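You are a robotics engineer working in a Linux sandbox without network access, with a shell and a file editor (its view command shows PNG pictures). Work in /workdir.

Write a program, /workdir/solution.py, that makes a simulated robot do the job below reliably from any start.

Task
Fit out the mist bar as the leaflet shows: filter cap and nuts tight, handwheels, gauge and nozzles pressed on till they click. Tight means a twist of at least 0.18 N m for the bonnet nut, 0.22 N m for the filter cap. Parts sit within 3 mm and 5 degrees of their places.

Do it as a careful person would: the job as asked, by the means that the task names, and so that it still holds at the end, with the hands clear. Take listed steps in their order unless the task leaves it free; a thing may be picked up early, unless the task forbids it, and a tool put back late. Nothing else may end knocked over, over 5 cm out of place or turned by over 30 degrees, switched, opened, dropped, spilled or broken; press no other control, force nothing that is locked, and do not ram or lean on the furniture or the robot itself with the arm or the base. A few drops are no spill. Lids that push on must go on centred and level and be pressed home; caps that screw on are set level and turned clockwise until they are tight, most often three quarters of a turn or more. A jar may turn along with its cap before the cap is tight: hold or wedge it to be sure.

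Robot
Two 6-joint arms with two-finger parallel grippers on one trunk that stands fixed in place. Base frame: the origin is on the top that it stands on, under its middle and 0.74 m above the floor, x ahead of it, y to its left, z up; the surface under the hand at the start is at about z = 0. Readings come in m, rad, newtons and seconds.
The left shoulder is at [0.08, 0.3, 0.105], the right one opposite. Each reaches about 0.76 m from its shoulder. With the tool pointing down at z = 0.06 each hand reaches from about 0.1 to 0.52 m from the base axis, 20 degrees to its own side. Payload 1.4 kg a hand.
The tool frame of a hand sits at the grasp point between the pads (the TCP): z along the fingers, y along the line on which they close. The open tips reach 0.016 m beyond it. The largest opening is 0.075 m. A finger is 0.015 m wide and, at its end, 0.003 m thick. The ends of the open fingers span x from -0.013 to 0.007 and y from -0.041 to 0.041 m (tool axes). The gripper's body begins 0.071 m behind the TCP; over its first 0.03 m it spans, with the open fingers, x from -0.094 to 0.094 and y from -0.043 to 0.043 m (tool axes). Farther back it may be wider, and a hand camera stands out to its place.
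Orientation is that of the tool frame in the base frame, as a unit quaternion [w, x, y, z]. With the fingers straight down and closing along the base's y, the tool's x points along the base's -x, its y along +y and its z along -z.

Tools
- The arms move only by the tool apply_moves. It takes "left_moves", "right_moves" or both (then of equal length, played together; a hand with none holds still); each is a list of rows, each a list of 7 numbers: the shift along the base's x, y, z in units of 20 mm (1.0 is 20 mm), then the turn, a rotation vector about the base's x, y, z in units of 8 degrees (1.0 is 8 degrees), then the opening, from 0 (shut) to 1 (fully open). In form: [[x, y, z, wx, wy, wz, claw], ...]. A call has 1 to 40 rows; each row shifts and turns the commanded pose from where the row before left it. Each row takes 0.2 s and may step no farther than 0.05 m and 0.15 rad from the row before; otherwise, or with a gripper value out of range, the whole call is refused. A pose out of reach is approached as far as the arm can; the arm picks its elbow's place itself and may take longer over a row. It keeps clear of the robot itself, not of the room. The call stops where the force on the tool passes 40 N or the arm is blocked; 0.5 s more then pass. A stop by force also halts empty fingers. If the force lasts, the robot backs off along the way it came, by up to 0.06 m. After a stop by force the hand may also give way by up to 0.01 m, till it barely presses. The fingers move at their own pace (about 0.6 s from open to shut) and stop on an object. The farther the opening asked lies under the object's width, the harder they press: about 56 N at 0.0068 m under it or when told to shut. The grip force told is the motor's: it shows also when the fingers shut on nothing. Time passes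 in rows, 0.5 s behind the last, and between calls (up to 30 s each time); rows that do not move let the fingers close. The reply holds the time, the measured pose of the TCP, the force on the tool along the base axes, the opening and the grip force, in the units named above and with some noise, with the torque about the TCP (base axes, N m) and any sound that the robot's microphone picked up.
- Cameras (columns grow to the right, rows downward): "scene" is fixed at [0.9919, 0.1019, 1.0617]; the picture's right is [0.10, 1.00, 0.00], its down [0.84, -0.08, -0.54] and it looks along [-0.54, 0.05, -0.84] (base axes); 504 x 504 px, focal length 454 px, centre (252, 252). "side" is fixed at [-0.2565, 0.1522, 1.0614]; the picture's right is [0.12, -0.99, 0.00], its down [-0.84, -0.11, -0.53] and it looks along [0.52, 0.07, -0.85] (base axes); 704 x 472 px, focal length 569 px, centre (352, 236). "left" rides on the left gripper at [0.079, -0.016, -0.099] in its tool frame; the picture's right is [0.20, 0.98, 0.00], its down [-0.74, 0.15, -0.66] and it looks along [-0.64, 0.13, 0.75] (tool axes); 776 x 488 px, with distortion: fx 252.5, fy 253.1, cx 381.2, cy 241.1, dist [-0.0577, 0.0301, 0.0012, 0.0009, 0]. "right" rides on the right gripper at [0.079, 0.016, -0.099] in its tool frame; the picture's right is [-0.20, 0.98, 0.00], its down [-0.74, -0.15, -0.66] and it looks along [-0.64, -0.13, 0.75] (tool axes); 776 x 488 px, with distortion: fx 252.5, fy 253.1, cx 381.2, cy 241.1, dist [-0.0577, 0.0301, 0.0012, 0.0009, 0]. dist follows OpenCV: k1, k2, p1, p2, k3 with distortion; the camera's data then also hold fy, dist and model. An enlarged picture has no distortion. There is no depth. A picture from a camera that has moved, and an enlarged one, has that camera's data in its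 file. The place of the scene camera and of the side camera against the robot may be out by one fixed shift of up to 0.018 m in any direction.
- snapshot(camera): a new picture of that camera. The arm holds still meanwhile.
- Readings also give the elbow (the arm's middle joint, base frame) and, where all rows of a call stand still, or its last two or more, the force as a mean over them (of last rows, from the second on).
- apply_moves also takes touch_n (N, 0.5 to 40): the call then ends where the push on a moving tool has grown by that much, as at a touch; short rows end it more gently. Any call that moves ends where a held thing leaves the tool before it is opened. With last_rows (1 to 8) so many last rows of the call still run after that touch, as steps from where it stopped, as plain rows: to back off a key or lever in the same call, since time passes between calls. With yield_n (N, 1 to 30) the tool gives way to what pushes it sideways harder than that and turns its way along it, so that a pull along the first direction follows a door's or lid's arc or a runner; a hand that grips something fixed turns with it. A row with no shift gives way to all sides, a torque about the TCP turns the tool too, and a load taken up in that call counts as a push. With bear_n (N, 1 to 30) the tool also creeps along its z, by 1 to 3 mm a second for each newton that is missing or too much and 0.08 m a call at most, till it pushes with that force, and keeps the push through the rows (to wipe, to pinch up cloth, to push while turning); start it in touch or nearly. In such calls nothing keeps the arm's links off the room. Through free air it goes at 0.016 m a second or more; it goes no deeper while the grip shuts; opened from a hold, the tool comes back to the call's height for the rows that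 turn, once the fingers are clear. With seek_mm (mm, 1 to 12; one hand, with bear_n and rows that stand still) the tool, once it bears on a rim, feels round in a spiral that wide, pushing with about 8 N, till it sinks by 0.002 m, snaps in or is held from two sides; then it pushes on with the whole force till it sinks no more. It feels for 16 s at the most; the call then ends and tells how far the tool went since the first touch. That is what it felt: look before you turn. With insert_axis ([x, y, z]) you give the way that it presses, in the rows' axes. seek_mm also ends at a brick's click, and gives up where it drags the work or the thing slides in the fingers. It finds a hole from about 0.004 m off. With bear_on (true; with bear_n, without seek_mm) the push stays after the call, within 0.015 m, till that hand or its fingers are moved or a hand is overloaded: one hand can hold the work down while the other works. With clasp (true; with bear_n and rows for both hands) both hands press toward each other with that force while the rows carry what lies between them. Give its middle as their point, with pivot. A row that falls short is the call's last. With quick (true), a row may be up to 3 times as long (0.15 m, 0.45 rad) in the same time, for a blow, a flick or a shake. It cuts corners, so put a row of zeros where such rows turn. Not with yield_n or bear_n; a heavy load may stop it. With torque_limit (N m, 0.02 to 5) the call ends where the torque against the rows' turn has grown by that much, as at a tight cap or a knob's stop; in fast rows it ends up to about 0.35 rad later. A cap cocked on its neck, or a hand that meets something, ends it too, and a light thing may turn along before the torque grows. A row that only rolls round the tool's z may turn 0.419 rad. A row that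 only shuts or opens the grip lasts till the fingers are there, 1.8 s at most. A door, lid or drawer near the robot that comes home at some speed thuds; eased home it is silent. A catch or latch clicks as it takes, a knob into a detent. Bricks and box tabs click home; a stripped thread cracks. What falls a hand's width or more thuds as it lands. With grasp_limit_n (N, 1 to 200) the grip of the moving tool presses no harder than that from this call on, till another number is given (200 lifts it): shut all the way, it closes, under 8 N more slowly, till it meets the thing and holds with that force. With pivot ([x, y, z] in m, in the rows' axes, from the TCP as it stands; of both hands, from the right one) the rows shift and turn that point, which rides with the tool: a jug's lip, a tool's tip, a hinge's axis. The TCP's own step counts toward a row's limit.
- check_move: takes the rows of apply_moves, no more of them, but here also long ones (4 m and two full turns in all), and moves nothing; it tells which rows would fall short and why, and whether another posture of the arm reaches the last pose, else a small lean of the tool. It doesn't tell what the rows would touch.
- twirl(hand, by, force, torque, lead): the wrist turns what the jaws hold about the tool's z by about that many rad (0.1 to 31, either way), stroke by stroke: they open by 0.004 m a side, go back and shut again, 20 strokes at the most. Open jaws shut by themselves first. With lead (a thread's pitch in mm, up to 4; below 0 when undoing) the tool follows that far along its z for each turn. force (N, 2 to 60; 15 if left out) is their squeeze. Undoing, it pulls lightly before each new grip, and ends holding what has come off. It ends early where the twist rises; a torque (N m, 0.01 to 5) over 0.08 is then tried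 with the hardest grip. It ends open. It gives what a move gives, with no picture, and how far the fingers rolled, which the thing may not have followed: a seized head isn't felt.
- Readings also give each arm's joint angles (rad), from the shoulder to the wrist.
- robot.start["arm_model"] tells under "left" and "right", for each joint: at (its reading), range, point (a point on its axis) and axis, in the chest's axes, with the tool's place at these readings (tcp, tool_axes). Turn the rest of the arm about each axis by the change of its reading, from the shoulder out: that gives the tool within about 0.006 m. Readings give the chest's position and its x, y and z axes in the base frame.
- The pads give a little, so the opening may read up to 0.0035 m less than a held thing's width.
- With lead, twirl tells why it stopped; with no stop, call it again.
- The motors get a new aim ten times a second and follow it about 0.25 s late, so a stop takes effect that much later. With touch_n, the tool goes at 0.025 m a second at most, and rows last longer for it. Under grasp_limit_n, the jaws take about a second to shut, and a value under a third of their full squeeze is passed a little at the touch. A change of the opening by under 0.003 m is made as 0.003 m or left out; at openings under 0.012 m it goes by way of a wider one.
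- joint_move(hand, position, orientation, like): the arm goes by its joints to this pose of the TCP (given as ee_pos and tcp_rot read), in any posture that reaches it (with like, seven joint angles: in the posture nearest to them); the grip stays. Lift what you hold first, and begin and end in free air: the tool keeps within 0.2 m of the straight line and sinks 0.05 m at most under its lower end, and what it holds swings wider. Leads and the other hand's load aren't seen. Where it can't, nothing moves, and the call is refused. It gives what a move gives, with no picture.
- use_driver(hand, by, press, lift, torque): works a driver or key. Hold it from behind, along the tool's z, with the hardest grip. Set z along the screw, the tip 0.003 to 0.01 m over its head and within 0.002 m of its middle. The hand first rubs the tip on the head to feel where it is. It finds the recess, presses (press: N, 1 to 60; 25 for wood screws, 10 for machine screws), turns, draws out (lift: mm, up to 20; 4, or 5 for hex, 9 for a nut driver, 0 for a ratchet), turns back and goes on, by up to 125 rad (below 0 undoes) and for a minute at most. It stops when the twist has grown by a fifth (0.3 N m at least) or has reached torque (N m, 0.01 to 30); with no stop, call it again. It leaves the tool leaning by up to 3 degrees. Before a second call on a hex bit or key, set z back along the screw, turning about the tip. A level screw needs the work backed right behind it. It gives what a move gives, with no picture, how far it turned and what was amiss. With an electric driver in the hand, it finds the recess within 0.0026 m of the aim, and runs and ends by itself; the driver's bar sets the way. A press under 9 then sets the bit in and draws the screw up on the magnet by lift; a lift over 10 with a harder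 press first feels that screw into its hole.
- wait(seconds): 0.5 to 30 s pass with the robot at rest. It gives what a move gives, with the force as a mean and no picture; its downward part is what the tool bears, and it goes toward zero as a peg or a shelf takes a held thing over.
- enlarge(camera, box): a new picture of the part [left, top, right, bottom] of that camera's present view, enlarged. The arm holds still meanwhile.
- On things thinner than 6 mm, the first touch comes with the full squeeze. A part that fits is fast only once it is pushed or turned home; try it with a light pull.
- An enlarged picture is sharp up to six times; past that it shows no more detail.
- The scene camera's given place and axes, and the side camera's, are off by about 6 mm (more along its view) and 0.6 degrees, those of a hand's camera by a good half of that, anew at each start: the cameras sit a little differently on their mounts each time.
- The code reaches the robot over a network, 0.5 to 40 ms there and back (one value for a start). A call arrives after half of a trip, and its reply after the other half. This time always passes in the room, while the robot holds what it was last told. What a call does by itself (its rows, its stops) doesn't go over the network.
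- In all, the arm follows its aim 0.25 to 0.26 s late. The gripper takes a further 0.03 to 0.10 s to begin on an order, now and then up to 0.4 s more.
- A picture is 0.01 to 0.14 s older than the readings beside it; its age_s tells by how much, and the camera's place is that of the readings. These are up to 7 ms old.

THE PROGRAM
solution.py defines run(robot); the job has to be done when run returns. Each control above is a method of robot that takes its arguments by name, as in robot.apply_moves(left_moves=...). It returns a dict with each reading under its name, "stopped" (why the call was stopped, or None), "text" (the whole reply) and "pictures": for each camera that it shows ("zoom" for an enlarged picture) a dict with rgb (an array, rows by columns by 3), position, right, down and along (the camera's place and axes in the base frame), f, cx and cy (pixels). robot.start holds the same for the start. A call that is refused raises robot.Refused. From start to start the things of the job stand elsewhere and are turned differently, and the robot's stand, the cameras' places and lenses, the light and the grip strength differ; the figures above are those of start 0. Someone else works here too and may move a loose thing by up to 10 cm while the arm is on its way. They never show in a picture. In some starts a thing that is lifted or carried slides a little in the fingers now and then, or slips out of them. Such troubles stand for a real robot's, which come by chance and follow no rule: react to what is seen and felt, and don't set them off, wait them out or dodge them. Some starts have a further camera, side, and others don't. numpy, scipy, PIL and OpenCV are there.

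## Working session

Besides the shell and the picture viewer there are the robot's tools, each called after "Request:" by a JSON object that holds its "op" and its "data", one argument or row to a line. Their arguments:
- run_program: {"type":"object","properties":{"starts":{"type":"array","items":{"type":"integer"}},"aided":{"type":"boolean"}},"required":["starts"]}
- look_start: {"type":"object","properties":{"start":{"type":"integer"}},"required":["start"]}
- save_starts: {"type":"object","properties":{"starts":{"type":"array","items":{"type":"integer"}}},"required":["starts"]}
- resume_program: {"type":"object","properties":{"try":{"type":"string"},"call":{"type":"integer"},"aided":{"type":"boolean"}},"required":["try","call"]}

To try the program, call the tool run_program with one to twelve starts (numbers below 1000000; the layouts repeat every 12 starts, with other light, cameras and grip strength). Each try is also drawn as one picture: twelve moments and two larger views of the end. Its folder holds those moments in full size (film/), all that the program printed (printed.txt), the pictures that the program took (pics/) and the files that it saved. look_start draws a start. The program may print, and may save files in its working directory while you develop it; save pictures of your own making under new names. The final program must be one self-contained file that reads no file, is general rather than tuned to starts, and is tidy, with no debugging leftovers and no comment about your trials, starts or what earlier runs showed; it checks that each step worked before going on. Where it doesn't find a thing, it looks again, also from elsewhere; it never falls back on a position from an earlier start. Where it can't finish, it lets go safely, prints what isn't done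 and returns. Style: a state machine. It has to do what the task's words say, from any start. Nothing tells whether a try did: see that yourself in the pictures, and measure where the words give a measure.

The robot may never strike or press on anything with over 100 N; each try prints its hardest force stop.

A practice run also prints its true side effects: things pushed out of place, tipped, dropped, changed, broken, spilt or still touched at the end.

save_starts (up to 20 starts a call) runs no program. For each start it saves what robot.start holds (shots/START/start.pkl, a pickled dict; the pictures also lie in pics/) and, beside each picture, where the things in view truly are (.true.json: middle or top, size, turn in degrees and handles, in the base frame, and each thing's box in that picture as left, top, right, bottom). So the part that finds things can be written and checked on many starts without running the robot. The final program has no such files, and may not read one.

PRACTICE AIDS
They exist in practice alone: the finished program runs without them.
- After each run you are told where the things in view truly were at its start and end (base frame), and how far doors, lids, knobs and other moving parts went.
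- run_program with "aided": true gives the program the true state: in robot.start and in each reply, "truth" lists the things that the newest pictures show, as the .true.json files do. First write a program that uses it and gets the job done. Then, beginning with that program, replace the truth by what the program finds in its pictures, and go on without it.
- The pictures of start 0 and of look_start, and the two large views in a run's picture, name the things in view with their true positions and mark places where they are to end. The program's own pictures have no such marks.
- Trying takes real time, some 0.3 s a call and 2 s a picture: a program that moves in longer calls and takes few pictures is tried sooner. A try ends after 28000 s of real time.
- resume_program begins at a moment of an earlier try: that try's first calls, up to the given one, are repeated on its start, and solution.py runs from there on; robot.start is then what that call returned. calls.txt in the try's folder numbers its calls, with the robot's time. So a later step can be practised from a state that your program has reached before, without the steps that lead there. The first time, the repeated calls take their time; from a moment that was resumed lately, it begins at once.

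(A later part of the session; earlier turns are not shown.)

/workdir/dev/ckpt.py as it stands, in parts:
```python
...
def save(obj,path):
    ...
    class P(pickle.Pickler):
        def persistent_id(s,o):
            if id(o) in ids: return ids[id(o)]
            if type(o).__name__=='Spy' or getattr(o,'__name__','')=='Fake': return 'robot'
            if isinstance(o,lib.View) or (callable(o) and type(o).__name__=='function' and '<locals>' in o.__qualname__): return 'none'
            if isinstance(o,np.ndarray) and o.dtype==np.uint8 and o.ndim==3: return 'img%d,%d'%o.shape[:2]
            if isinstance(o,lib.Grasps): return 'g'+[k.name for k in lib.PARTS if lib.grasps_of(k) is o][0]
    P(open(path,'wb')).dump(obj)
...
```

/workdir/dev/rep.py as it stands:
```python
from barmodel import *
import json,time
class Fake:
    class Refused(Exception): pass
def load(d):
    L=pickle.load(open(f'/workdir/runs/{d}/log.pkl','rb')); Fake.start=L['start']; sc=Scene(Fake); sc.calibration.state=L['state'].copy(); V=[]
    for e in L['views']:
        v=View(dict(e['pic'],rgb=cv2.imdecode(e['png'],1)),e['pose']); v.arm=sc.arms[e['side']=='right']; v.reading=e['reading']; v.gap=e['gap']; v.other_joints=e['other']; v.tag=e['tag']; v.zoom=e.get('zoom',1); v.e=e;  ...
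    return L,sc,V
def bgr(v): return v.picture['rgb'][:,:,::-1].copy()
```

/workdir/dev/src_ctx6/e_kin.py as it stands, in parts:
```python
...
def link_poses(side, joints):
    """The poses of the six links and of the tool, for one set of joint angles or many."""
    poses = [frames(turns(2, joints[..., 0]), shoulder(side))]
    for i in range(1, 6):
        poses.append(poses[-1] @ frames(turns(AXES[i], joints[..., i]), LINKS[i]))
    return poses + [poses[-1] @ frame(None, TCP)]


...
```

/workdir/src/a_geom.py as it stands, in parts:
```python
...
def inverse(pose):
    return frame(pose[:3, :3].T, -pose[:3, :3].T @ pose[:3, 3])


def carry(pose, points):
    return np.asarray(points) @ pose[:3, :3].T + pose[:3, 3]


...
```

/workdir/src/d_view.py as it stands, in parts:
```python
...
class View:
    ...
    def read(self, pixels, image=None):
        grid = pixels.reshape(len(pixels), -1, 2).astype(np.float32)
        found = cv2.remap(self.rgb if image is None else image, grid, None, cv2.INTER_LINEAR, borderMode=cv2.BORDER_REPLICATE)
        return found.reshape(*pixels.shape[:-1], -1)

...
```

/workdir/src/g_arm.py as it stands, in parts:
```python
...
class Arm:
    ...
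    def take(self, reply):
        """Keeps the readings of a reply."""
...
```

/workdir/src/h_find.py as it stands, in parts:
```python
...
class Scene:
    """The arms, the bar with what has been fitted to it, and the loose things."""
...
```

```bash
cd /workdir; python - <<'E'
s=open('dev/ckpt.py').read()
s=s.replace("if isinstance(o,lib.Grasps): return 'g'+[k.name for k in lib.PARTS if lib.grasps_of(k) is o][0]","if isinstance(o,lib.Grasps) and len(o.in_tool)>1: return 'g'+[k.name for k in lib.PARTS if lib.grasps_of(k) is o][0]")
open('dev/ckpt.py','w').write(s)
E
L=runs/034_start6/log.txt; wc -l $L; grep -v " > \| seat \| held " $L | cut -c1-190 | head -95
```

```text
1035 runs/034_start6/log.txt
44 t95 cut short: stopped in row 35 (left hand): the arm was blocked (forearm on something outside); the commanded pose is now the measured one []
47 t104 bar views ['r', 'r', 'r', 'r', 'r', 'r', 'r', 'l', 'l', 'l', 'l', 'l'] of 13
79 t188 known 11 [('sealing ring', 2)]
83 t199 again filter screen 0 0.822 0.963 [0.4 -1.9 -4.2]
83 t199 seen [0.9 -1.8 -4.2] blur 1.11 arm off [-1.2 2.1 5. -0.4 -9.4 -2.1]
84 t204 down [-1. 0.3 -3.6 -4.7 6.1 -3.7]
85 t206 gap 30 width 30.6 force 22.9 [0. -0.1 0. -0.5 -0.2 1.7]
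87 t209 sight  
89 t213 bar 0.87 604 slip [0.8 0.2 -0.6]
90 t213 sight [2.5 -4.7 51.6 -17.6 10.1] TRUE [ 4. -7.] z[ 93. 156.] yaw -179.0 tilt 1
92 t215 sight [-0.3 -0.1 47.3 -12. -1.7] TRUE [ 1. -3.] z[ 89. 152.] yaw -179.0 tilt 1
92 t215 nudged [-0.3 -0.1 47.3 -12. -1.7]
93 t217 dipped [-0.6 -0.2 41.7 -22.2 8.4] depth 2.33
94 t221 F 0 [-0.6 -0.3 35.3 4. -6.1] [-2.6 -3.5 -5.3] 
95 t223 F 0 [-0.5 -0.5 27.3 1.7 -3.3] [-2. -2.9 -4.2] 
96 t226 F 0 [-0.6 -0.7 16.8 1.1 -0. ] [-0.8 -1.5 -1.7] 
97 t228 F 0 [-0.9 -0.6 7. 1.6 0.9] [-2.7 -3.1 -3.2] 
98 t230 F 0 [-0.7 -0.8 4.1 1.3 1.2] [-2.1 -3. -2.9] 
99 t232 F 0 [-0.8 -0.8 2.2 1.4 1.4] [-2.4 -3.1 -3. ] 
100 t234 F 0 [-0.6 -1. 1.2 1. 1.9] [-3. -4. -4.1] 
101 t236 F 4 [-0.8 -0.8 -0.9 2.5 0.3] [0.5 -0.3 -4.2] 
102 t237 F 4 [-0.9 -0.5 -1.5 3.5 -0.3] [-1. -1.5 -6.1] 
103 t239 F 8 [-1. -0.5 -1.1 4.4 -1.2] [-1.2 -2.2 -10.8] 
104 t240 F 12 [-1.4 -0.1 -0.6 6.5 -3.5] [-0.6 -1.2 -14.2] 
108 t247 fitted 0 1 152 [-0.2 -0. -1.4 0.7 2.1 0. ]
108 t247 FITTED filter screen felt True seen True [0. -0.2 -1.4] [0. 0.1] TRUE [ 2. -2.] z[ 40. 102.] yaw -179.0 tilt 0
110 t252 again sealing ring 0 0.655 0.748 [-2.1 -0.8 -1.8]
110 t252 seen [-2.1 -0.8 -1.8] blur 1.26 arm off [2.2 1.6 1.4 -1.1 -5.8 -4.4]
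112 t255 again sealing ring 0 0.554 0.97 [0.2 1.1 -1.3]
117 t264 ring tip [-0.2 -0.3 0.4]
118 t265 gap 3.1 width 5.4 force 25.6 [0.6 1. 0.6 4.9 -2.8 1.6]
120 t268 sight  
120 t268 LOST 0
134 t285 again sealing ring 0 0.725 0.976 [4.4 1.5 -3.6]
134 t285 seen [4.5 1.4 -3.6] blur 1.3 arm off [-4.3 -0.2 2.1 -6.9 -1. 1.6]
136 t288 again sealing ring 0 0.711 0.991 [-0.6 0.5 -1.1]
142 t297 ring tip [0.5 0.1 -1.3]
143 t298 gap 3.9 width 5.4 force 24.9 [0.1 0.1 0.1 0.3 -0.4 0. ]
145 t302 sight  
147 t308 bar 0.83 294 slip [-0.2 -0. -0.3]
148 t308 sight [-0.9 0. 47.4 -4. -0.1] TRUE [ 1. -2.] z[112. 119.] yaw -171.0 tilt 1
150 t311 sight [-0.9 0.1 25.3 -4.6 -0.8] TRUE [ 1. -2.] z[90. 96.] yaw -172.0 tilt 0
153 t316 ring over [-0.2 0.2 24.6 52.6 48.6] far [0.8 0.7 0. ] TRUE [ 4. -1.] z[87. 99.] yaw -172.0 tilt 5
154 t318 ring down [-0.7 -0.5 19.6 46. 61.3] tip 2.05
155 t318 sight [0.2 0.6 19.6 52.9 58.8] TRUE [ 3. -1.] z[81. 94.] yaw -172.0 tilt 5
157 t320 sight [0.2 0.6 19.6 51.6 62.5] TRUE [ 3. -1.] z[81. 94.] yaw -172.0 tilt 5
161 t324 fitted 0 0.519 58.1 [-1.2 1.2 0.8 8.7 -3.2 -0. ]
161 t324 fitted 0.006 0.529 59.2 [-1.2 1.1 0.3 -35.9 29.3 -0. ]
161 t324 fitted 0.014 0.193 24.7 [-0.6 0.9 13.9 33.9 -14.6 0.2]
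161 t324 FITTED sealing ring felt False seen True [-1.1 -1.2 0.3] [-2.1 1.7] TRUE [ 1. -2.] z[66. 72.] yaw -172.0 tilt 0
164 t329 again filter cap 0 0 0.468 [0. 0. 0.]
164 t329 again filter cap 0.012 0.556 0.855 [13.2 -0.1 0. ]
164 t329 seen [13.3 -0.2 0. ] blur 1.38 arm off [-15.2 0.5 -1.4 -4.3 -5.2 -1.6]
167 t332 again filter cap 0 0.557 0.831 [-5.8 -0.2 0.3]
167 t332 seen [-5.8 -0.3 0.3] blur 1.24 arm off [6. 0.9 0.5 -2.6 0.3 -0.5]
169 t334 again filter cap 0 0.704 0.874 [2.1 -3.6 -0.2]
169 t334 seen [-3.7 -4. 0.1] blur 1.28 arm off [-2.4 3.6 -4.8 -14.8 2.8 3.7]
170 t339 down [-0.3 -0.6 -2.9 -7.7 2.3 -2.9]
171 t340 gap 52.6 width 54.4 force 47.2 [0. 0. 0. 0.1 0. -0.1]
173 t343 sight  
175 t348 bar 0.74 120 slip [-1.1 1.6 0.1]
176 t348 sight [0.3 2.7 39.6 30.3 -14. ] 
178 t351 sight [-1.5 -1. 18.3 1. 7.3] 
181 t355 nudged [-0.2 0.1 18. -5.7 2.2]
182 t357 dipped [-0.6 0.6 9.2 -17.1 19.8] depth 4.29
183 t360 F 0 [-0.9 -0.1 7.8 0.4 2.2] [-7.3 -3.6 -7.2] 
184 t362 F 4 [-1.3 0.4 8.7 2.4 -0.8] [-4.7 -2.8 -8.5] 
185 t370 twist 130 went 130 sum 130 [1.1 0.8 7.8 -21.5 -16.9] read 0.04 None  
190 t384 cut short: stopped in row 3 (right hand): the torque grew by the amount asked; the commanded pose is now the measured one []
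190 t384 twist 180 went 1.48 sum 131 [1.1 -0.2 8.1 -14.7 -0.3] read -0.1 stopped in row 3 (right hand): the torque grew by the amount asked; the commanded pose is now the measured one  
192 t393 twist 20 went 20.3 sum 151 [1.3 0.2 8.7 -6.3 0.4] read 0.01 None  
194 t403 twist 150 went 149 sum 300 [-2.5 -2.1 7.8 -11.6 -4.3] read 0.08 None  
199 t416 cut short: stopped in row 3 (right hand): the torque grew by the amount asked; the commanded pose is now the measured one []
199 t416 twist 180 went 2 sum 302 [1.3 -0.6 5.5 -22.5 -0.4] read -0.05 stopped in row 3 (right hand): the torque grew by the amount asked; the commanded pose is now the measured one  
201 t418 cut short: stopped in row 5 (right hand): the torque grew by the amount asked; the commanded pose is now the measured one []
201 t418 twist 20 went 1.79 sum 304 [1.2 -0.2 5.5 -18.2 0.8] read -0.04 stopped in row 5 (right hand): the torque grew by the amount asked; the commanded pose is now the measured one  
206 t424 fitted 0 0.5 53.6 [0.2 -0.2 2.3 11. 7.2 0. ]
206 t424 fitted 0.006 0.685 73.5 [0.2 -0.2 6.5 10.3 7.9 0. ]
206 t424 fitted 0.014 0.302 32.1 [0.3 -0.4 12. -12.6 -0. 0. ]
206 t424 FITTED filter cap felt True seen True [0.2 0.2 6.5] [0.6 0.5] 
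209 t434 again cartridge 0 0.909 0.726 [-0.8 -1.4 -2. ]
209 t434 seen [-0.9 -0.8 -2. ] blur 1.04 arm off [1.1 0.6 2.2 7.7 4.3 0.1]
210 t438 down [0.6 -0.4 1.4 -1.6 -1.4 0.1]
211 t440 gap 10.5 width 11.8 force 43.1 [-0. 0. -0.1 0.1 0.4 0. ]
213 t443 sight  
215 t450 bar 0.88 283 slip [0.3 -0.6 -0.4]
216 t450 sight [-3.9 -1.3 30.2 8.5 4.6] TRUE [-2. -2.] z[ 73. 131.] yaw -29.0 tilt 0
218 t452 sight [-2.2 0.8 27.5 -6.2 -1.8] TRUE [-0. -1.] z[ 71. 130.] yaw -29.0 tilt 1
224 t461 nudged [-0.3 0.9 27.8 -16.4 -3.3]
225 t463 dipped [0.2 -0.1 19.4 -30.4 21.8] depth 3.56
226 t466 F 0 [-1.4 0. 14.3 3.6 -8.8] [-2. -2.6 -5.5] 
227 t468 F 0 [-1.3 0. 11.2 5.8 -8.4] [-3.5 -2.8 -7.8] 
228 t470 F 4 [-1.8 -0.2 10. 6.9 -3.3] [0.9 -0.2 -4.9] 
229 t471 F 4 [-1.9 -0.2 9.8 6.9 -3.3] [0.1 -1. -6.1] 
230 t473 F 8 [-2.5 -0.9 3.8 6.2 6.2] [0.4 -0.8 -6.4] 
```

```bash
cd /workdir; L=runs/034_start6/log.txt; grep "FITTED\|twist\|LOST\|MISSED\|NOT THERE\|SET ASIDE\|slid\|no move" $L | sed 's/stopped in row \([0-9]*\).*/STOP\1/; s/yaw.*//' | cut -c1-130 | tail -n +10
```

```text
206 t424 FITTED filter cap felt True seen True [0.2 0.2 6.5] [0.6 0.5] 
238 t486 FITTED cartridge felt True seen True [-0.2 0.2 -3.2] [0.7 -0.1] TRUE [ 2. -1.] z[41. 99.] 
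265 t532 FITTED cartridge felt True seen True [0.1 0.4 -2.6] [0.5 -0.3] TRUE [ 2. -1.] z[41. 99.] 
268 t546 NOT THERE
299 t607 FITTED cartridge felt True seen True [-0.9 0. -3.8] [-0.5 -0.2] TRUE [ 2. -2.] z[40. 99.] 
331 t664 FITTED cartridge felt True seen True [-0.2 0. -2.8] [-0.1 0.1] TRUE [ 2. -2.] z[41. 99.] 
350 t713 twist 180 went 179 sum 179 [-1.1 0.1 1.6 -6.1 -4.9] read 0.01 None  TRUE [ 2. -1.] z[62. 78.] 
351 t716 twist 30 went 29.6 sum 209 [-0.5 0.4 1.5 -2.6 -5. ] read 0.02 None  TRUE [ 2. -1.] z[62. 78.] 
357 t742 twist 180 went 179 sum 388 [-2.2 -0.4 1.6 -5.3 -6.9] read 0.05 None  TRUE [ 2. -1.] z[61. 77.] 
363 t767 twist 180 went 179 sum 568 [-2. -0.6 0.3 -12.9 -7.5] read 0.02 None  TRUE [ 2. -1.] z[60. 76.] 
369 t794 twist 180 went 179 sum 747 [-2.8 -0.3 -0.8 -10.8 -8.1] read 0 None  TRUE [ 2. -1.] z[59. 75.] 
375 t821 twist 180 went 179 sum 926 [-1.5 -0.3 -0.4 -14.6 -8.5] read 0.01 None  TRUE [ 2. -1.] z[58. 74.] 
381 t844 twist 180 went 162 sum 1.09e+03 [-1.7 -0.2 -0.9 -0.8 -18.1] read -0.51 STOP29
388 t866 twist 20 went 15.5 sum 1.1e+03 [-0.3 0.1 -0.7 3.1 6.9] read 0.58 None  TRUE [ 2. -1.] z[57. 73.] 
389 t874 twist 180 went 177 sum 1.28e+03 [-0.7 -0.5 -2.8 -14.9 -12.5] read 0.4 None  TRUE [ 2. -1.] z[57. 73.] 
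395 t890 twist 180 went 2.82 sum 1.28e+03 [-0.3 0.1 0.2 -3.6 6.7] read -0.18 STOP4
397 t894 twist 20 went 17.5 sum 1.3e+03 [-1.9 0.6 -0.2 8.9 1.8] read 0.37 None  TRUE [ 2. -1.] z[57. 73.] 
398 t902 twist 160 went 157 sum 1.46e+03 [-1.6 -0.2 -2.9 -17.6 -16. ] read 0.44 None  TRUE [ 2. -1.] z[57. 73.] 
404 t917 twist 180 went 0.855 sum 1.46e+03 [-0.7 0.5 -0.3 -5. 1.5] read -0.02 STOP3
406 t922 twist 20 went 15.8 sum 1.47e+03 [-2.2 0.6 -0.6 7.8 9. ] read 0.56 None  TRUE [ 2. -1.] z[57. 73.] 
407 t930 twist 170 went 166 sum 1.64e+03 [-2.2 -0.3 -2.8 -10.1 -12.1] read 0.51 None  TRUE [ 2. -1.] z[57. 73.] 
413 t945 twist 180 went 3.5 sum 1.64e+03 [-2.3 0.1 -0. 1.7 5.3] read -0.35 STOP4
415 t947 twist 20 went 0.206 sum 1.64e+03 [-1.2 -0.2 -0.6 2.1 8.1] read -0.07 STOP3
420 t954 FITTED bonnet nut felt True seen True [-1.1 -0. 1. ] [-0.8 -0.1] TRUE [ 2. -1.] z[57. 73.] 
441 t1007 twist 180 went 179 sum 179 [-0.1 0.2 4.2 1.8 -3.6] read 0.08 None  TRUE [ 2. -0.] z[62. 78.] 
442 t1010 twist 30 went 28.9 sum 208 [0.6 0.4 4.2 -0.6 -4.8] read 0.1 None  TRUE [ 2. -0.] z[62. 78.] 
448 t1025 twist 180 went 6.25 sum 214 [-0.1 0.5 5. -3.5 4.1] read -0.12 STOP4
450 t1032 twist 20 went 19.6 sum 234 [0.1 0.1 4.7 -5.4 0.9] read 0.03 None  TRUE [ 2. -0.] z[62. 78.] 
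451 t1038 twist 150 went 149 sum 383 [-1.8 1.5 3.8 -8.6 -6.7] read 0.03 None  TRUE [ 2. -0.] z[61. 77.] 
457 t1064 twist 180 went 179 sum 562 [-1.1 0.7 2.3 -9.6 -2.1] read 0.07 None  TRUE [ 2. -0.] z[60. 76.] 
463 t1088 twist 180 went 179 sum 741 [-1.5 0.8 1.8 -9.8 -5.5] read 0.04 None  TRUE [ 2. -0.] z[59. 75.] 
469 t1113 twist 180 went 179 sum 921 [-1.1 0.5 0.2 -13.3 2.5] read 0.06 None  TRUE [ 2. -0.] z[58. 74.] 
475 t1136 twist 180 went 163 sum 1.08e+03 [-0.2 0.5 -0.3 -17.3 -12.1] read -0.4 STOP30
482 t1156 twist 20 went 17.8 sum 1.1e+03 [-1.4 1.8 -0.9 7.8 -3.4] read 0.24 None  TRUE [ 2. -0.] z[57. 73.] 
483 t1164 twist 180 went 177 sum 1.28e+03 [-0.8 0.8 -2.2 -31.4 -3.2] read 0.44 None  TRUE [ 2. -0.] z[57. 73.] 
489 t1180 twist 180 went 3.21 sum 1.28e+03 [-0.9 1.6 0.8 1.5 5. ] read -0.31 STOP4
491 t1184 twist 20 went 16.2 sum 1.3e+03 [-1. 2.3 0.1 3.6 -3.2] read 0.5 None  TRUE [ 2. -0.] z[57. 73.] 
492 t1192 twist 170 went 167 sum 1.47e+03 [-1. 1. -2.5 -29.4 -4.9] read 0.38 None  TRUE [ 2. -0.] z[57. 73.] 
498 t1208 twist 180 went 4.5 sum 1.47e+03 [-1.6 2.3 -0.2 5.8 -1.5] read -0.43 STOP4
500 t1213 twist 20 went 17 sum 1.49e+03 [-0.3 1.6 -0.5 4.1 3.2] read 0.43 None  TRUE [ 2. -0.] z[57. 73.] 
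501 t1220 twist 160 went 156 sum 1.64e+03 [-0.5 0.8 -2.5 -29.7 -1.2] read 0.57 None  TRUE [ 2. -0.] z[57. 73.] 
507 t1235 twist 180 went 1.51 sum 1.64e+03 [-0.2 1. -0.5 -0.2 7.7] read -0.12 STOP3
509 t1240 twist 20 went 15.1 sum 1.66e+03 [-1. 2.5 -0.7 2.8 -1.8] read 0.64 None  TRUE [ 2. -0.] z[57. 73.] 
510 t1248 twist 170 went 166 sum 1.83e+03 [-0.5 0.9 -2.5 -33.7 -3.9] read 0.56 None  TRUE [ 2. -0.] z[57. 73.] 
516 t1263 twist 180 went 1.55 sum 1.83e+03 [-0.5 1.1 -0.7 -2.2 8.4] read -0.09 STOP3
518 t1268 twist 20 went 15.1 sum 1.84e+03 [-0.9 2.5 -0.8 5. -6.5] read 0.65 None  TRUE [ 2. -0.] z[57. 73.] 
519 t1275 twist 160 went 156 sum 2e+03 [0.6 -0. -2.4 -31.7 -0.8] read 0.62 None  TRUE [ 2. -0.] z[57. 73.] 
525 t1290 twist 180 went 1.11 sum 2e+03 [-0.8 1.6 0.5 -0.8 5.2] read 0.04 STOP3
527 t1296 twist 20 went 17.9 sum 2.02e+03 [-0.7 1.7 -0. 4. -3.8] read 0.19 None  TRUE [ 2. -0.] z[57. 73.] 
528 t1304 twist 170 went 166 sum 2.18e+03 [0.2 0.3 -2.4 -31. -5.1] read 0.6 None  TRUE [ 2. -0.] z[57. 73.] 
537 t1324 FITTED bonnet nut felt False seen True [-0.3 0.3 1.3] [2. -2.7] TRUE [ 2. -0.] z[57. 73.] 
556 t1366 twist 180 went 179 sum 179 [-1. 0.4 4.8 -8.7 3.4] read 0.07 None  TRUE [ 2. -1.] z[62. 78.] 
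562 t1390 twist 180 went 179 sum 359 [-1.3 0.6 3.6 -6.6 6.1] read 0.05 None  TRUE [ 2. -1.] z[61. 77.] 
568 t1416 twist 180 went 180 sum 538 [-1.4 0.5 3. -6.7 8.9] read 0.03 None  TRUE [ 2. -1.] z[60. 76.] 
574 t1442 twist 180 went 180 sum 718 [-1.1 0.5 2.3 -9.4 6.9] read 0.03 None  TRUE [ 2. -1.] z[59. 75.] 
580 t1469 twist 180 went 179 sum 897 [-0.6 0.3 0.8 -8.6 7. ] read 0.02 None  TRUE [ 2. -1.] z[58. 74.] 
586 t1485 twist 180 went 4.69 sum 902 [-1.9 1. 1.4 7.3 2.7] read -0.06 STOP4
588 t1487 twist 20 went -0.602 sum 901 [-1.6 1.6 1.4 7.5 2.6] read -0.09 STOP3
593 t1493 FITTED bonnet nut felt True seen True [0.1 -0.3 3.2] [-0.3 0.7] TRUE [ 2. -1.] z[58. 74.] 
616 t1548 twist 180 went 179 sum 179 [-2.4 0.1 4.7 12.6 11.2] read 0.04 None  TRUE [ 2. -0.] z[62. 78.] 
622 t1564 twist 180 went 4.92 sum 184 [-1.7 0. 5. 1.7 10.8] read -0.08 STOP4
624 t1570 twist 20 went 19.5 sum 204 [-1.3 -0.5 4.8 1.2 0.3] read 0.01 None  TRUE [ 2. -0.] z[62. 78.] 
625 t1579 twist 170 went 169 sum 373 [-3.4 0.9 3.4 1.9 7. ] read 0.04 None  TRUE [ 2. -0.] z[61. 77.] 
631 t1602 twist 180 went 179 sum 552 [-3.5 0.6 2.7 6.6 7. ] read 0.03 None  TRUE [ 2. -0.] z[60. 76.] 
637 t1626 twist 180 went 179 sum 731 [-3.6 0.5 1.7 4.1 6.3] read 0.09 None  TRUE [ 2. -0.] z[59. 75.] 
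643 t1651 twist 180 went 179 sum 910 [-3.9 0.4 0.1 7.4 13.7] read 0.07 None  TRUE [ 2. -0.] z[58. 74.] 
649 t1677 twist 180 went 178 sum 1.09e+03 [-3.2 0.4 0.4 0.1 9.2] read 0.29 None  TRUE [ 2. -0.] z[57. 73.] 
654 t1687 twist 60 went 12 sum 1.1e+03 [-1.5 0.5 0.6 -8.1 -9.9] read -0.14 STOP5
656 t1692 twist 20 went 18.1 sum 1.12e+03 [2.9 -0.5 0.9 -16.3 -6. ] read 0.29 None  TRUE [ 2. -0.] z[57. 73.] 
657 t1694 twist 30 went 30.5 sum 1.15e+03 [16. -14.9 -5.9 -71.2 62.1] read 0.02 STOP9
663 t1708 twist 20 went 16 sum 1.16e+03 [-0.9 0.4 -0.6 -8.8 -10.4] read 0.56 None  TRUE [ 2. -0.] z[57. 73.] 
664 t1711 twist 40 went 40.4 sum 1.2e+03 [16.5 -10.8 -6.1 -87.5 49.2] read -0.01 STOP11
670 t1724 twist 20 went 17.6 sum 1.22e+03 [-0.8 0.3 -1.2 -6.7 -6.2] read 0.37 None  TRUE [ 2. -0.] z[57. 73.] 
671 t1727 twist 40 went 40.4 sum 1.26e+03 [17.1 -10.7 -6.5 -89.9 46.9] read -0.02 STOP12
677 t1740 twist 20 went 18.2 sum 1.28e+03 [-0.4 0.4 0. -7.5 -6.1] read 0.27 None  TRUE [ 2. -0.] z[57. 73.] 
678 t1744 twist 40 went 40.4 sum 1.32e+03 [17. -10.8 -3.9 -90.2 43.5] read -0.02 STOP13
684 t1758 twist 20 went 18.3 sum 1.34e+03 [2.8 1.2 -0.7 -17. -6.6] read 0.28 None  TRUE [ 2. -0.] z[57. 73.] 
685 t1761 twist 40 went 40.4 sum 1.38e+03 [16.6 -11.6 -7.7 -83.1 50.8] read 0.01 STOP11
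692 t1781 twist 20 went 15.9 sum 1.4e+03 [-1.8 0.4 0.2 5.6 3.1] read 0.5 None  TRUE [ 2. -0.] z[57. 73.] 
693 t1789 twist 170 went 170 sum 1.57e+03 [16.1 -12.4 -5.4 -82. 59.8] read 0 STOP33
699 t1801 twist 20 went 18.2 sum 1.58e+03 [2.9 0.8 -0.2 -20.8 -7.4] read 0.28 None  TRUE [ 2. -0.] z[57. 73.] 
700 t1805 twist 40 went 40.3 sum 1.62e+03 [16.1 -12.1 -7.2 -84.2 53.6] read -0.02 STOP11
706 t1818 twist 20 went 18.5 sum 1.64e+03 [2.5 0.9 -0.4 -15.1 -6.9] read 0.22 None  TRUE [ 2. -0.] z[57. 73.] 
707 t1821 twist 40 went 40.2 sum 1.68e+03 [15.9 -11.9 -7. -81.7 51.9] read -0.03 STOP11
713 t1834 twist 20 went 13.5 sum 1.7e+03 [0.4 1. -0.8 -16.8 -13. ] read 0.13 STOP12
715 t1838 twist 50 went 49.7 sum 1.75e+03 [16. -12.8 -7.8 -83. 57.2] read -0.04 STOP13
721 t1851 twist 20 went 18.2 sum 1.76e+03 [2.6 0.8 -0.7 -15. -6. ] read 0.26 None  TRUE [ 2. -0.] z[57. 73.] 
722 t1854 twist 40 went 39.4 sum 1.8e+03 [15.5 -12.7 -6.6 -78.9 55.5] read -0.02 STOP10
728 t1868 twist 20 went 17.1 sum 1.82e+03 [1.4 0.9 0. -16.9 -12.2] read 0.49 None  TRUE [ 2. -0.] z[57. 73.] 
729 t1872 twist 40 went 40.1 sum 1.86e+03 [15.4 -13.3 -6.3 -86.8 55.8] read 0 STOP13
735 t1886 twist 20 went 13.1 sum 1.87e+03 [-0.9 0.7 -0.4 -8.7 -15. ] read 0 STOP12
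737 t1890 twist 50 went 49.9 sum 1.92e+03 [14.8 -13.2 -6.9 -77.6 58.9] read -0.02 STOP13
743 t1904 twist 20 went 9.43 sum 1.93e+03 [-1.3 0.4 -0.5 -6.5 -12.1] read 0.07 STOP10
748 t1910 FITTED bonnet nut felt True seen True [0.3 0.2 2.6] [-2.9 -0.4] TRUE [ 2. -0.] z[57. 73.] 
768 t1949 FITTED handwheel felt True seen True [0.2 0.2 -0.9] [-0. 0.5] TRUE [ 2. -1.] z[ 89. 104.] 
770 t1954 NOT THERE
798 t2005 FITTED handwheel felt True seen True [-0.2 0.3 -1.2] [-0.8 1.1] 
823 t2050 FITTED handwheel felt True seen True [0. -0.3 -0.2] [0.3 0.4] TRUE [ 2. -1.] z[ 89. 104.] 
846 t2094 FITTED handwheel felt True seen True [-0.5 0. -1.8] [-0.7 0.7] TRUE [ 2. -0.] z[ 89. 104.] 
874 t2147 FITTED gauge felt True seen True [0.2 -0.1 1.6] [0.5 0.4] 
905 t2206 FITTED blue nozzle felt True seen True [-0.5 -0.1 -0.9] [0.2 -0.1] TRUE [ 3. -1.] z[ 35. 116.] 
907 t2211 NOT THERE
929 t2249 NOT THERE
961 t2303 FITTED blue nozzle felt True seen True [-0.1 -0.1 -0. ] [1.3 0.3] 
999 t2362 slid: cost 2.5
```

View /workdir/runs/034_start6/film.png

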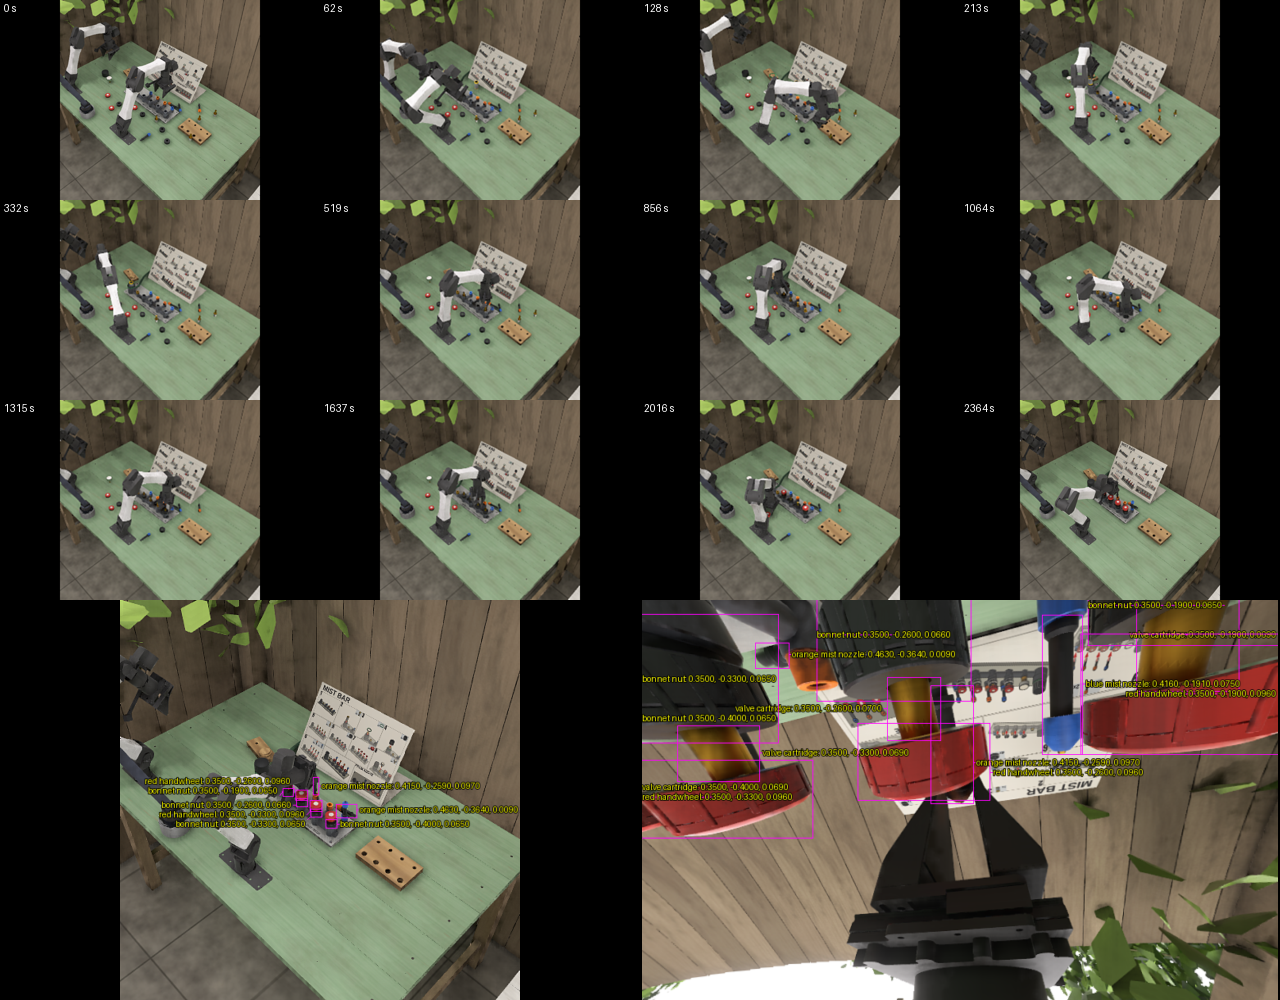

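```bash
cd /workdir
cd dev; python - <<'E'
from rep import *
L=pickle.load(open('/workdir/runs/034_start6/log.pkl','rb')); Fake.start=L['start']; sc=Scene(Fake); sc.calibration.state=L['state']
for e in L['log']:
    if e['n'] in(44,45):
        a=sc.arms[0]
        if 'left_ee_pos' in e['r']:
            a.take(e['r']); P=link_poses('left',a.joints); print(e['n'],e['name'],np.round(a.joints,2),[np.round(carry(inverse(sc.bar),p[:3,3]),2) for p in P[1:]],a.wrench)
print(sc.calibration.state[:3])
E
cd ..; L=runs/034_start6/log.txt; grep -B3 "NOT THERE" $L | grep -v " > " | cut -c1-150; echo; grep -v " > \| seat \| held \| F \| fitted\|twist" runs/034_start1/log.txt | cut -c1-160 | sed -n '1,3p;14,60p'
```

```text
44 apply_moves [ 0.96  0.12  1.69  1.4   0.64 -1.83] [array([-0.5 , -0.28,  0.1 ]), array([-0.53, -0.26,  0.37]), array([-0.74, -0.12,  0.37]), array([-0.73, -0.12,  0.29]), array([-0.73, -0.12,  0.29]), array([-0.66, -0.01,  0.19])] [-2.   -2.   -0.9  -0.03  0.03  0.01]
45 joint_move [ 0.96  0.12  1.69  1.41  0.64 -1.83] [array([-0.5 , -0.28,  0.1 ]), array([-0.53, -0.26,  0.37]), array([-0.74, -0.12,  0.37]), array([-0.73, -0.12,  0.29]), array([-0.73, -0.12,  0.29]), array([-0.66, -0.01,  0.19])] [ 0.2  -1.2   0.5   0.03  0.02  0.04]
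[ 0.3509 -0.1879 -1.5746]
268 t546 again cartridge 0 0 0.731 [0. 0. 0.]
268 t546 again cartridge 0.012 0 0.739 [0. -0.7 0. ]
268 t546 NOT THERE
--
770 t1954 again handwheel 0 0 -1 [0. 0. 0.]
770 t1954 again handwheel 0.012 0 -1 [-21.7 22.4 0. ]
770 t1954 NOT THERE
--
907 t2211 again blue nozzle 0 0.503 0.696 [0.7 1.8 -3.2]
907 t2211 again blue nozzle 0.012 0.523 0.686 [-0.3 0.8 -2.5]
907 t2211 NOT THERE
--
929 t2249 again blue nozzle 0 0.552 0.488 [0.1 1.1 1.7]
929 t2249 again blue nozzle 0.012 0.534 0.543 [2.4 -5.6 -0.5]
929 t2249 NOT THERE

44 t95 bar views ['l', 'l', 'l', 'l', 'l', 'l', 'l', 'r', 'r', 'r', 'r', 'r', 'r', 'r'] of 14
73 t173 known 9 []
77 t187 again filter screen 0 0.804 0.909 [-0.9 -0.2 -5.3]
103 t237 seen [0.4 0.1 -2.8] blur 1.34 arm off [-0.4 -0.8 3. -6.2 -3.6 -4. ]
105 t240 again sealing ring 0 0.553 0.795 [0.4 0.3 -0.5]
109 t246 ring tip [0.7 1.4 2.3]
110 t247 ring tip [1.9 2.3 2. ]
111 t249 ring tip [2.1 0. -5.2]
112 t250 gap 0 width 5.4 force 39.7 [0. -0.4 -0.2 -2.5 -0. -0.9]
112 t250 MISSED
115 t254 again sealing ring 0 0 0.159 [0. 0. 0.]
115 t254 again sealing ring 0.012 0 0.44 [12. 0. 0.]
115 t254 NOT THERE
121 t263 again sealing ring 0 0 0.396 [0. 0. 0.]
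121 t263 again sealing ring 0.012 0 0.488 [0. -2.2 0. ]
121 t263 NOT THERE
127 t271 again sealing ring 0 0 0.378 [0. 0. 0.]
127 t271 again sealing ring 0.012 0 0.432 [-2.2 -1.6 0. ]
127 t271 NOT THERE
131 t275 no move for sealing ring []
135 t283 again sealing ring 0 0 0.117 [0. 0. 0.]
135 t283 again sealing ring 0.012 0 0.401 [-3. -3. 0.]
135 t283 NOT THERE
141 t292 again sealing ring 0 0 -0.185 [0. 0. 0.]
141 t292 again sealing ring 0.012 0 0.36 [-0.7 -5.3 0. ]
141 t292 NOT THERE
148 t300 again sealing ring 0 0 0.0811 [0. 0. 0.]
148 t300 again sealing ring 0.012 0 0.442 [9. -9. 0.]
148 t300 NOT THERE
154 t313 again sealing ring 0 0 0.263 [0. 0. 0.]
154 t313 again sealing ring 0.012 0 0.33 [-1.5 -3. 0. ]
154 t313 NOT THERE
159 t317 no move for sealing ring []
161 t324 no move for sealing ring []
164 t332 no move for sealing ring []
166 t336 no move for sealing ring []
168 t341 no move for sealing ring []
174 t344 no move for sealing ring []
177 t348 no move for sealing ring []
181 t353 no move for sealing ring []
184 t358 no move for sealing ring []
186 t362 no move for sealing ring []
188 t370 no move for sealing ring []
192 t374 no move for sealing ring []
196 t379 no move for sealing ring []
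198 t383 no move for sealing ring []
201 t387 no move for sealing ring []
204 t393 no move for sealing ring []
204 t393 GIVE UP ['sealing ring', 'filter cap']
209 t407 again cartridge 0 0.767 0.673 [-0.7 -1.8 -0.4]
```

```bash
cd /workdir; cat dev/see.py; python - <<'E'
import cv2,numpy as np,glob
fs=['034_start1/s0105*','034_start1/s0103*','034_start1/s0115*','034_start6/s0268*','034_start6/s0907*','034_start6/s0929*','034_start6/s0238_fitted*','034_start6/s0206_fitted*','034_start6/s0164*']
im=[]
for f in fs:
    g=sorted(glob.glob('runs/'+f))
    if g: im.append(cv2.resize(cv2.imread(g[0]),None,fx=.6,fy=.6,interpolation=cv2.INTER_AREA))
while len(im)%3: im.append(im[0]*0)
cv2.imwrite('v/m.png',np.vstack([np.hstack(im[i:i+3]) for i in range(0,len(im),3)]))
E
```

```text
"""see.py RUN cols scale pattern... : montage of debug shots"""
import sys,glob,os; sys.path.insert(0,'/workdir')
import cv2; from mont import mont
os.path.exists('/workdir/v/m.png') and os.remove('/workdir/v/m.png')
fs=[f for d in sys.argv[1].split(',') for p in sys.argv[4:] for f in sorted(glob.glob(f'/workdir/runs/{d}/s*{p}*.jpg'))]
mont([cv2.resize(cv2.imread(f),None,fx=float(sys.argv[3]),fy=float(sys.argv[3]),interpolation=cv2.INTER_AREA) for f in fs],int(sys.argv[2]),'/workdir/v/m.png')
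```

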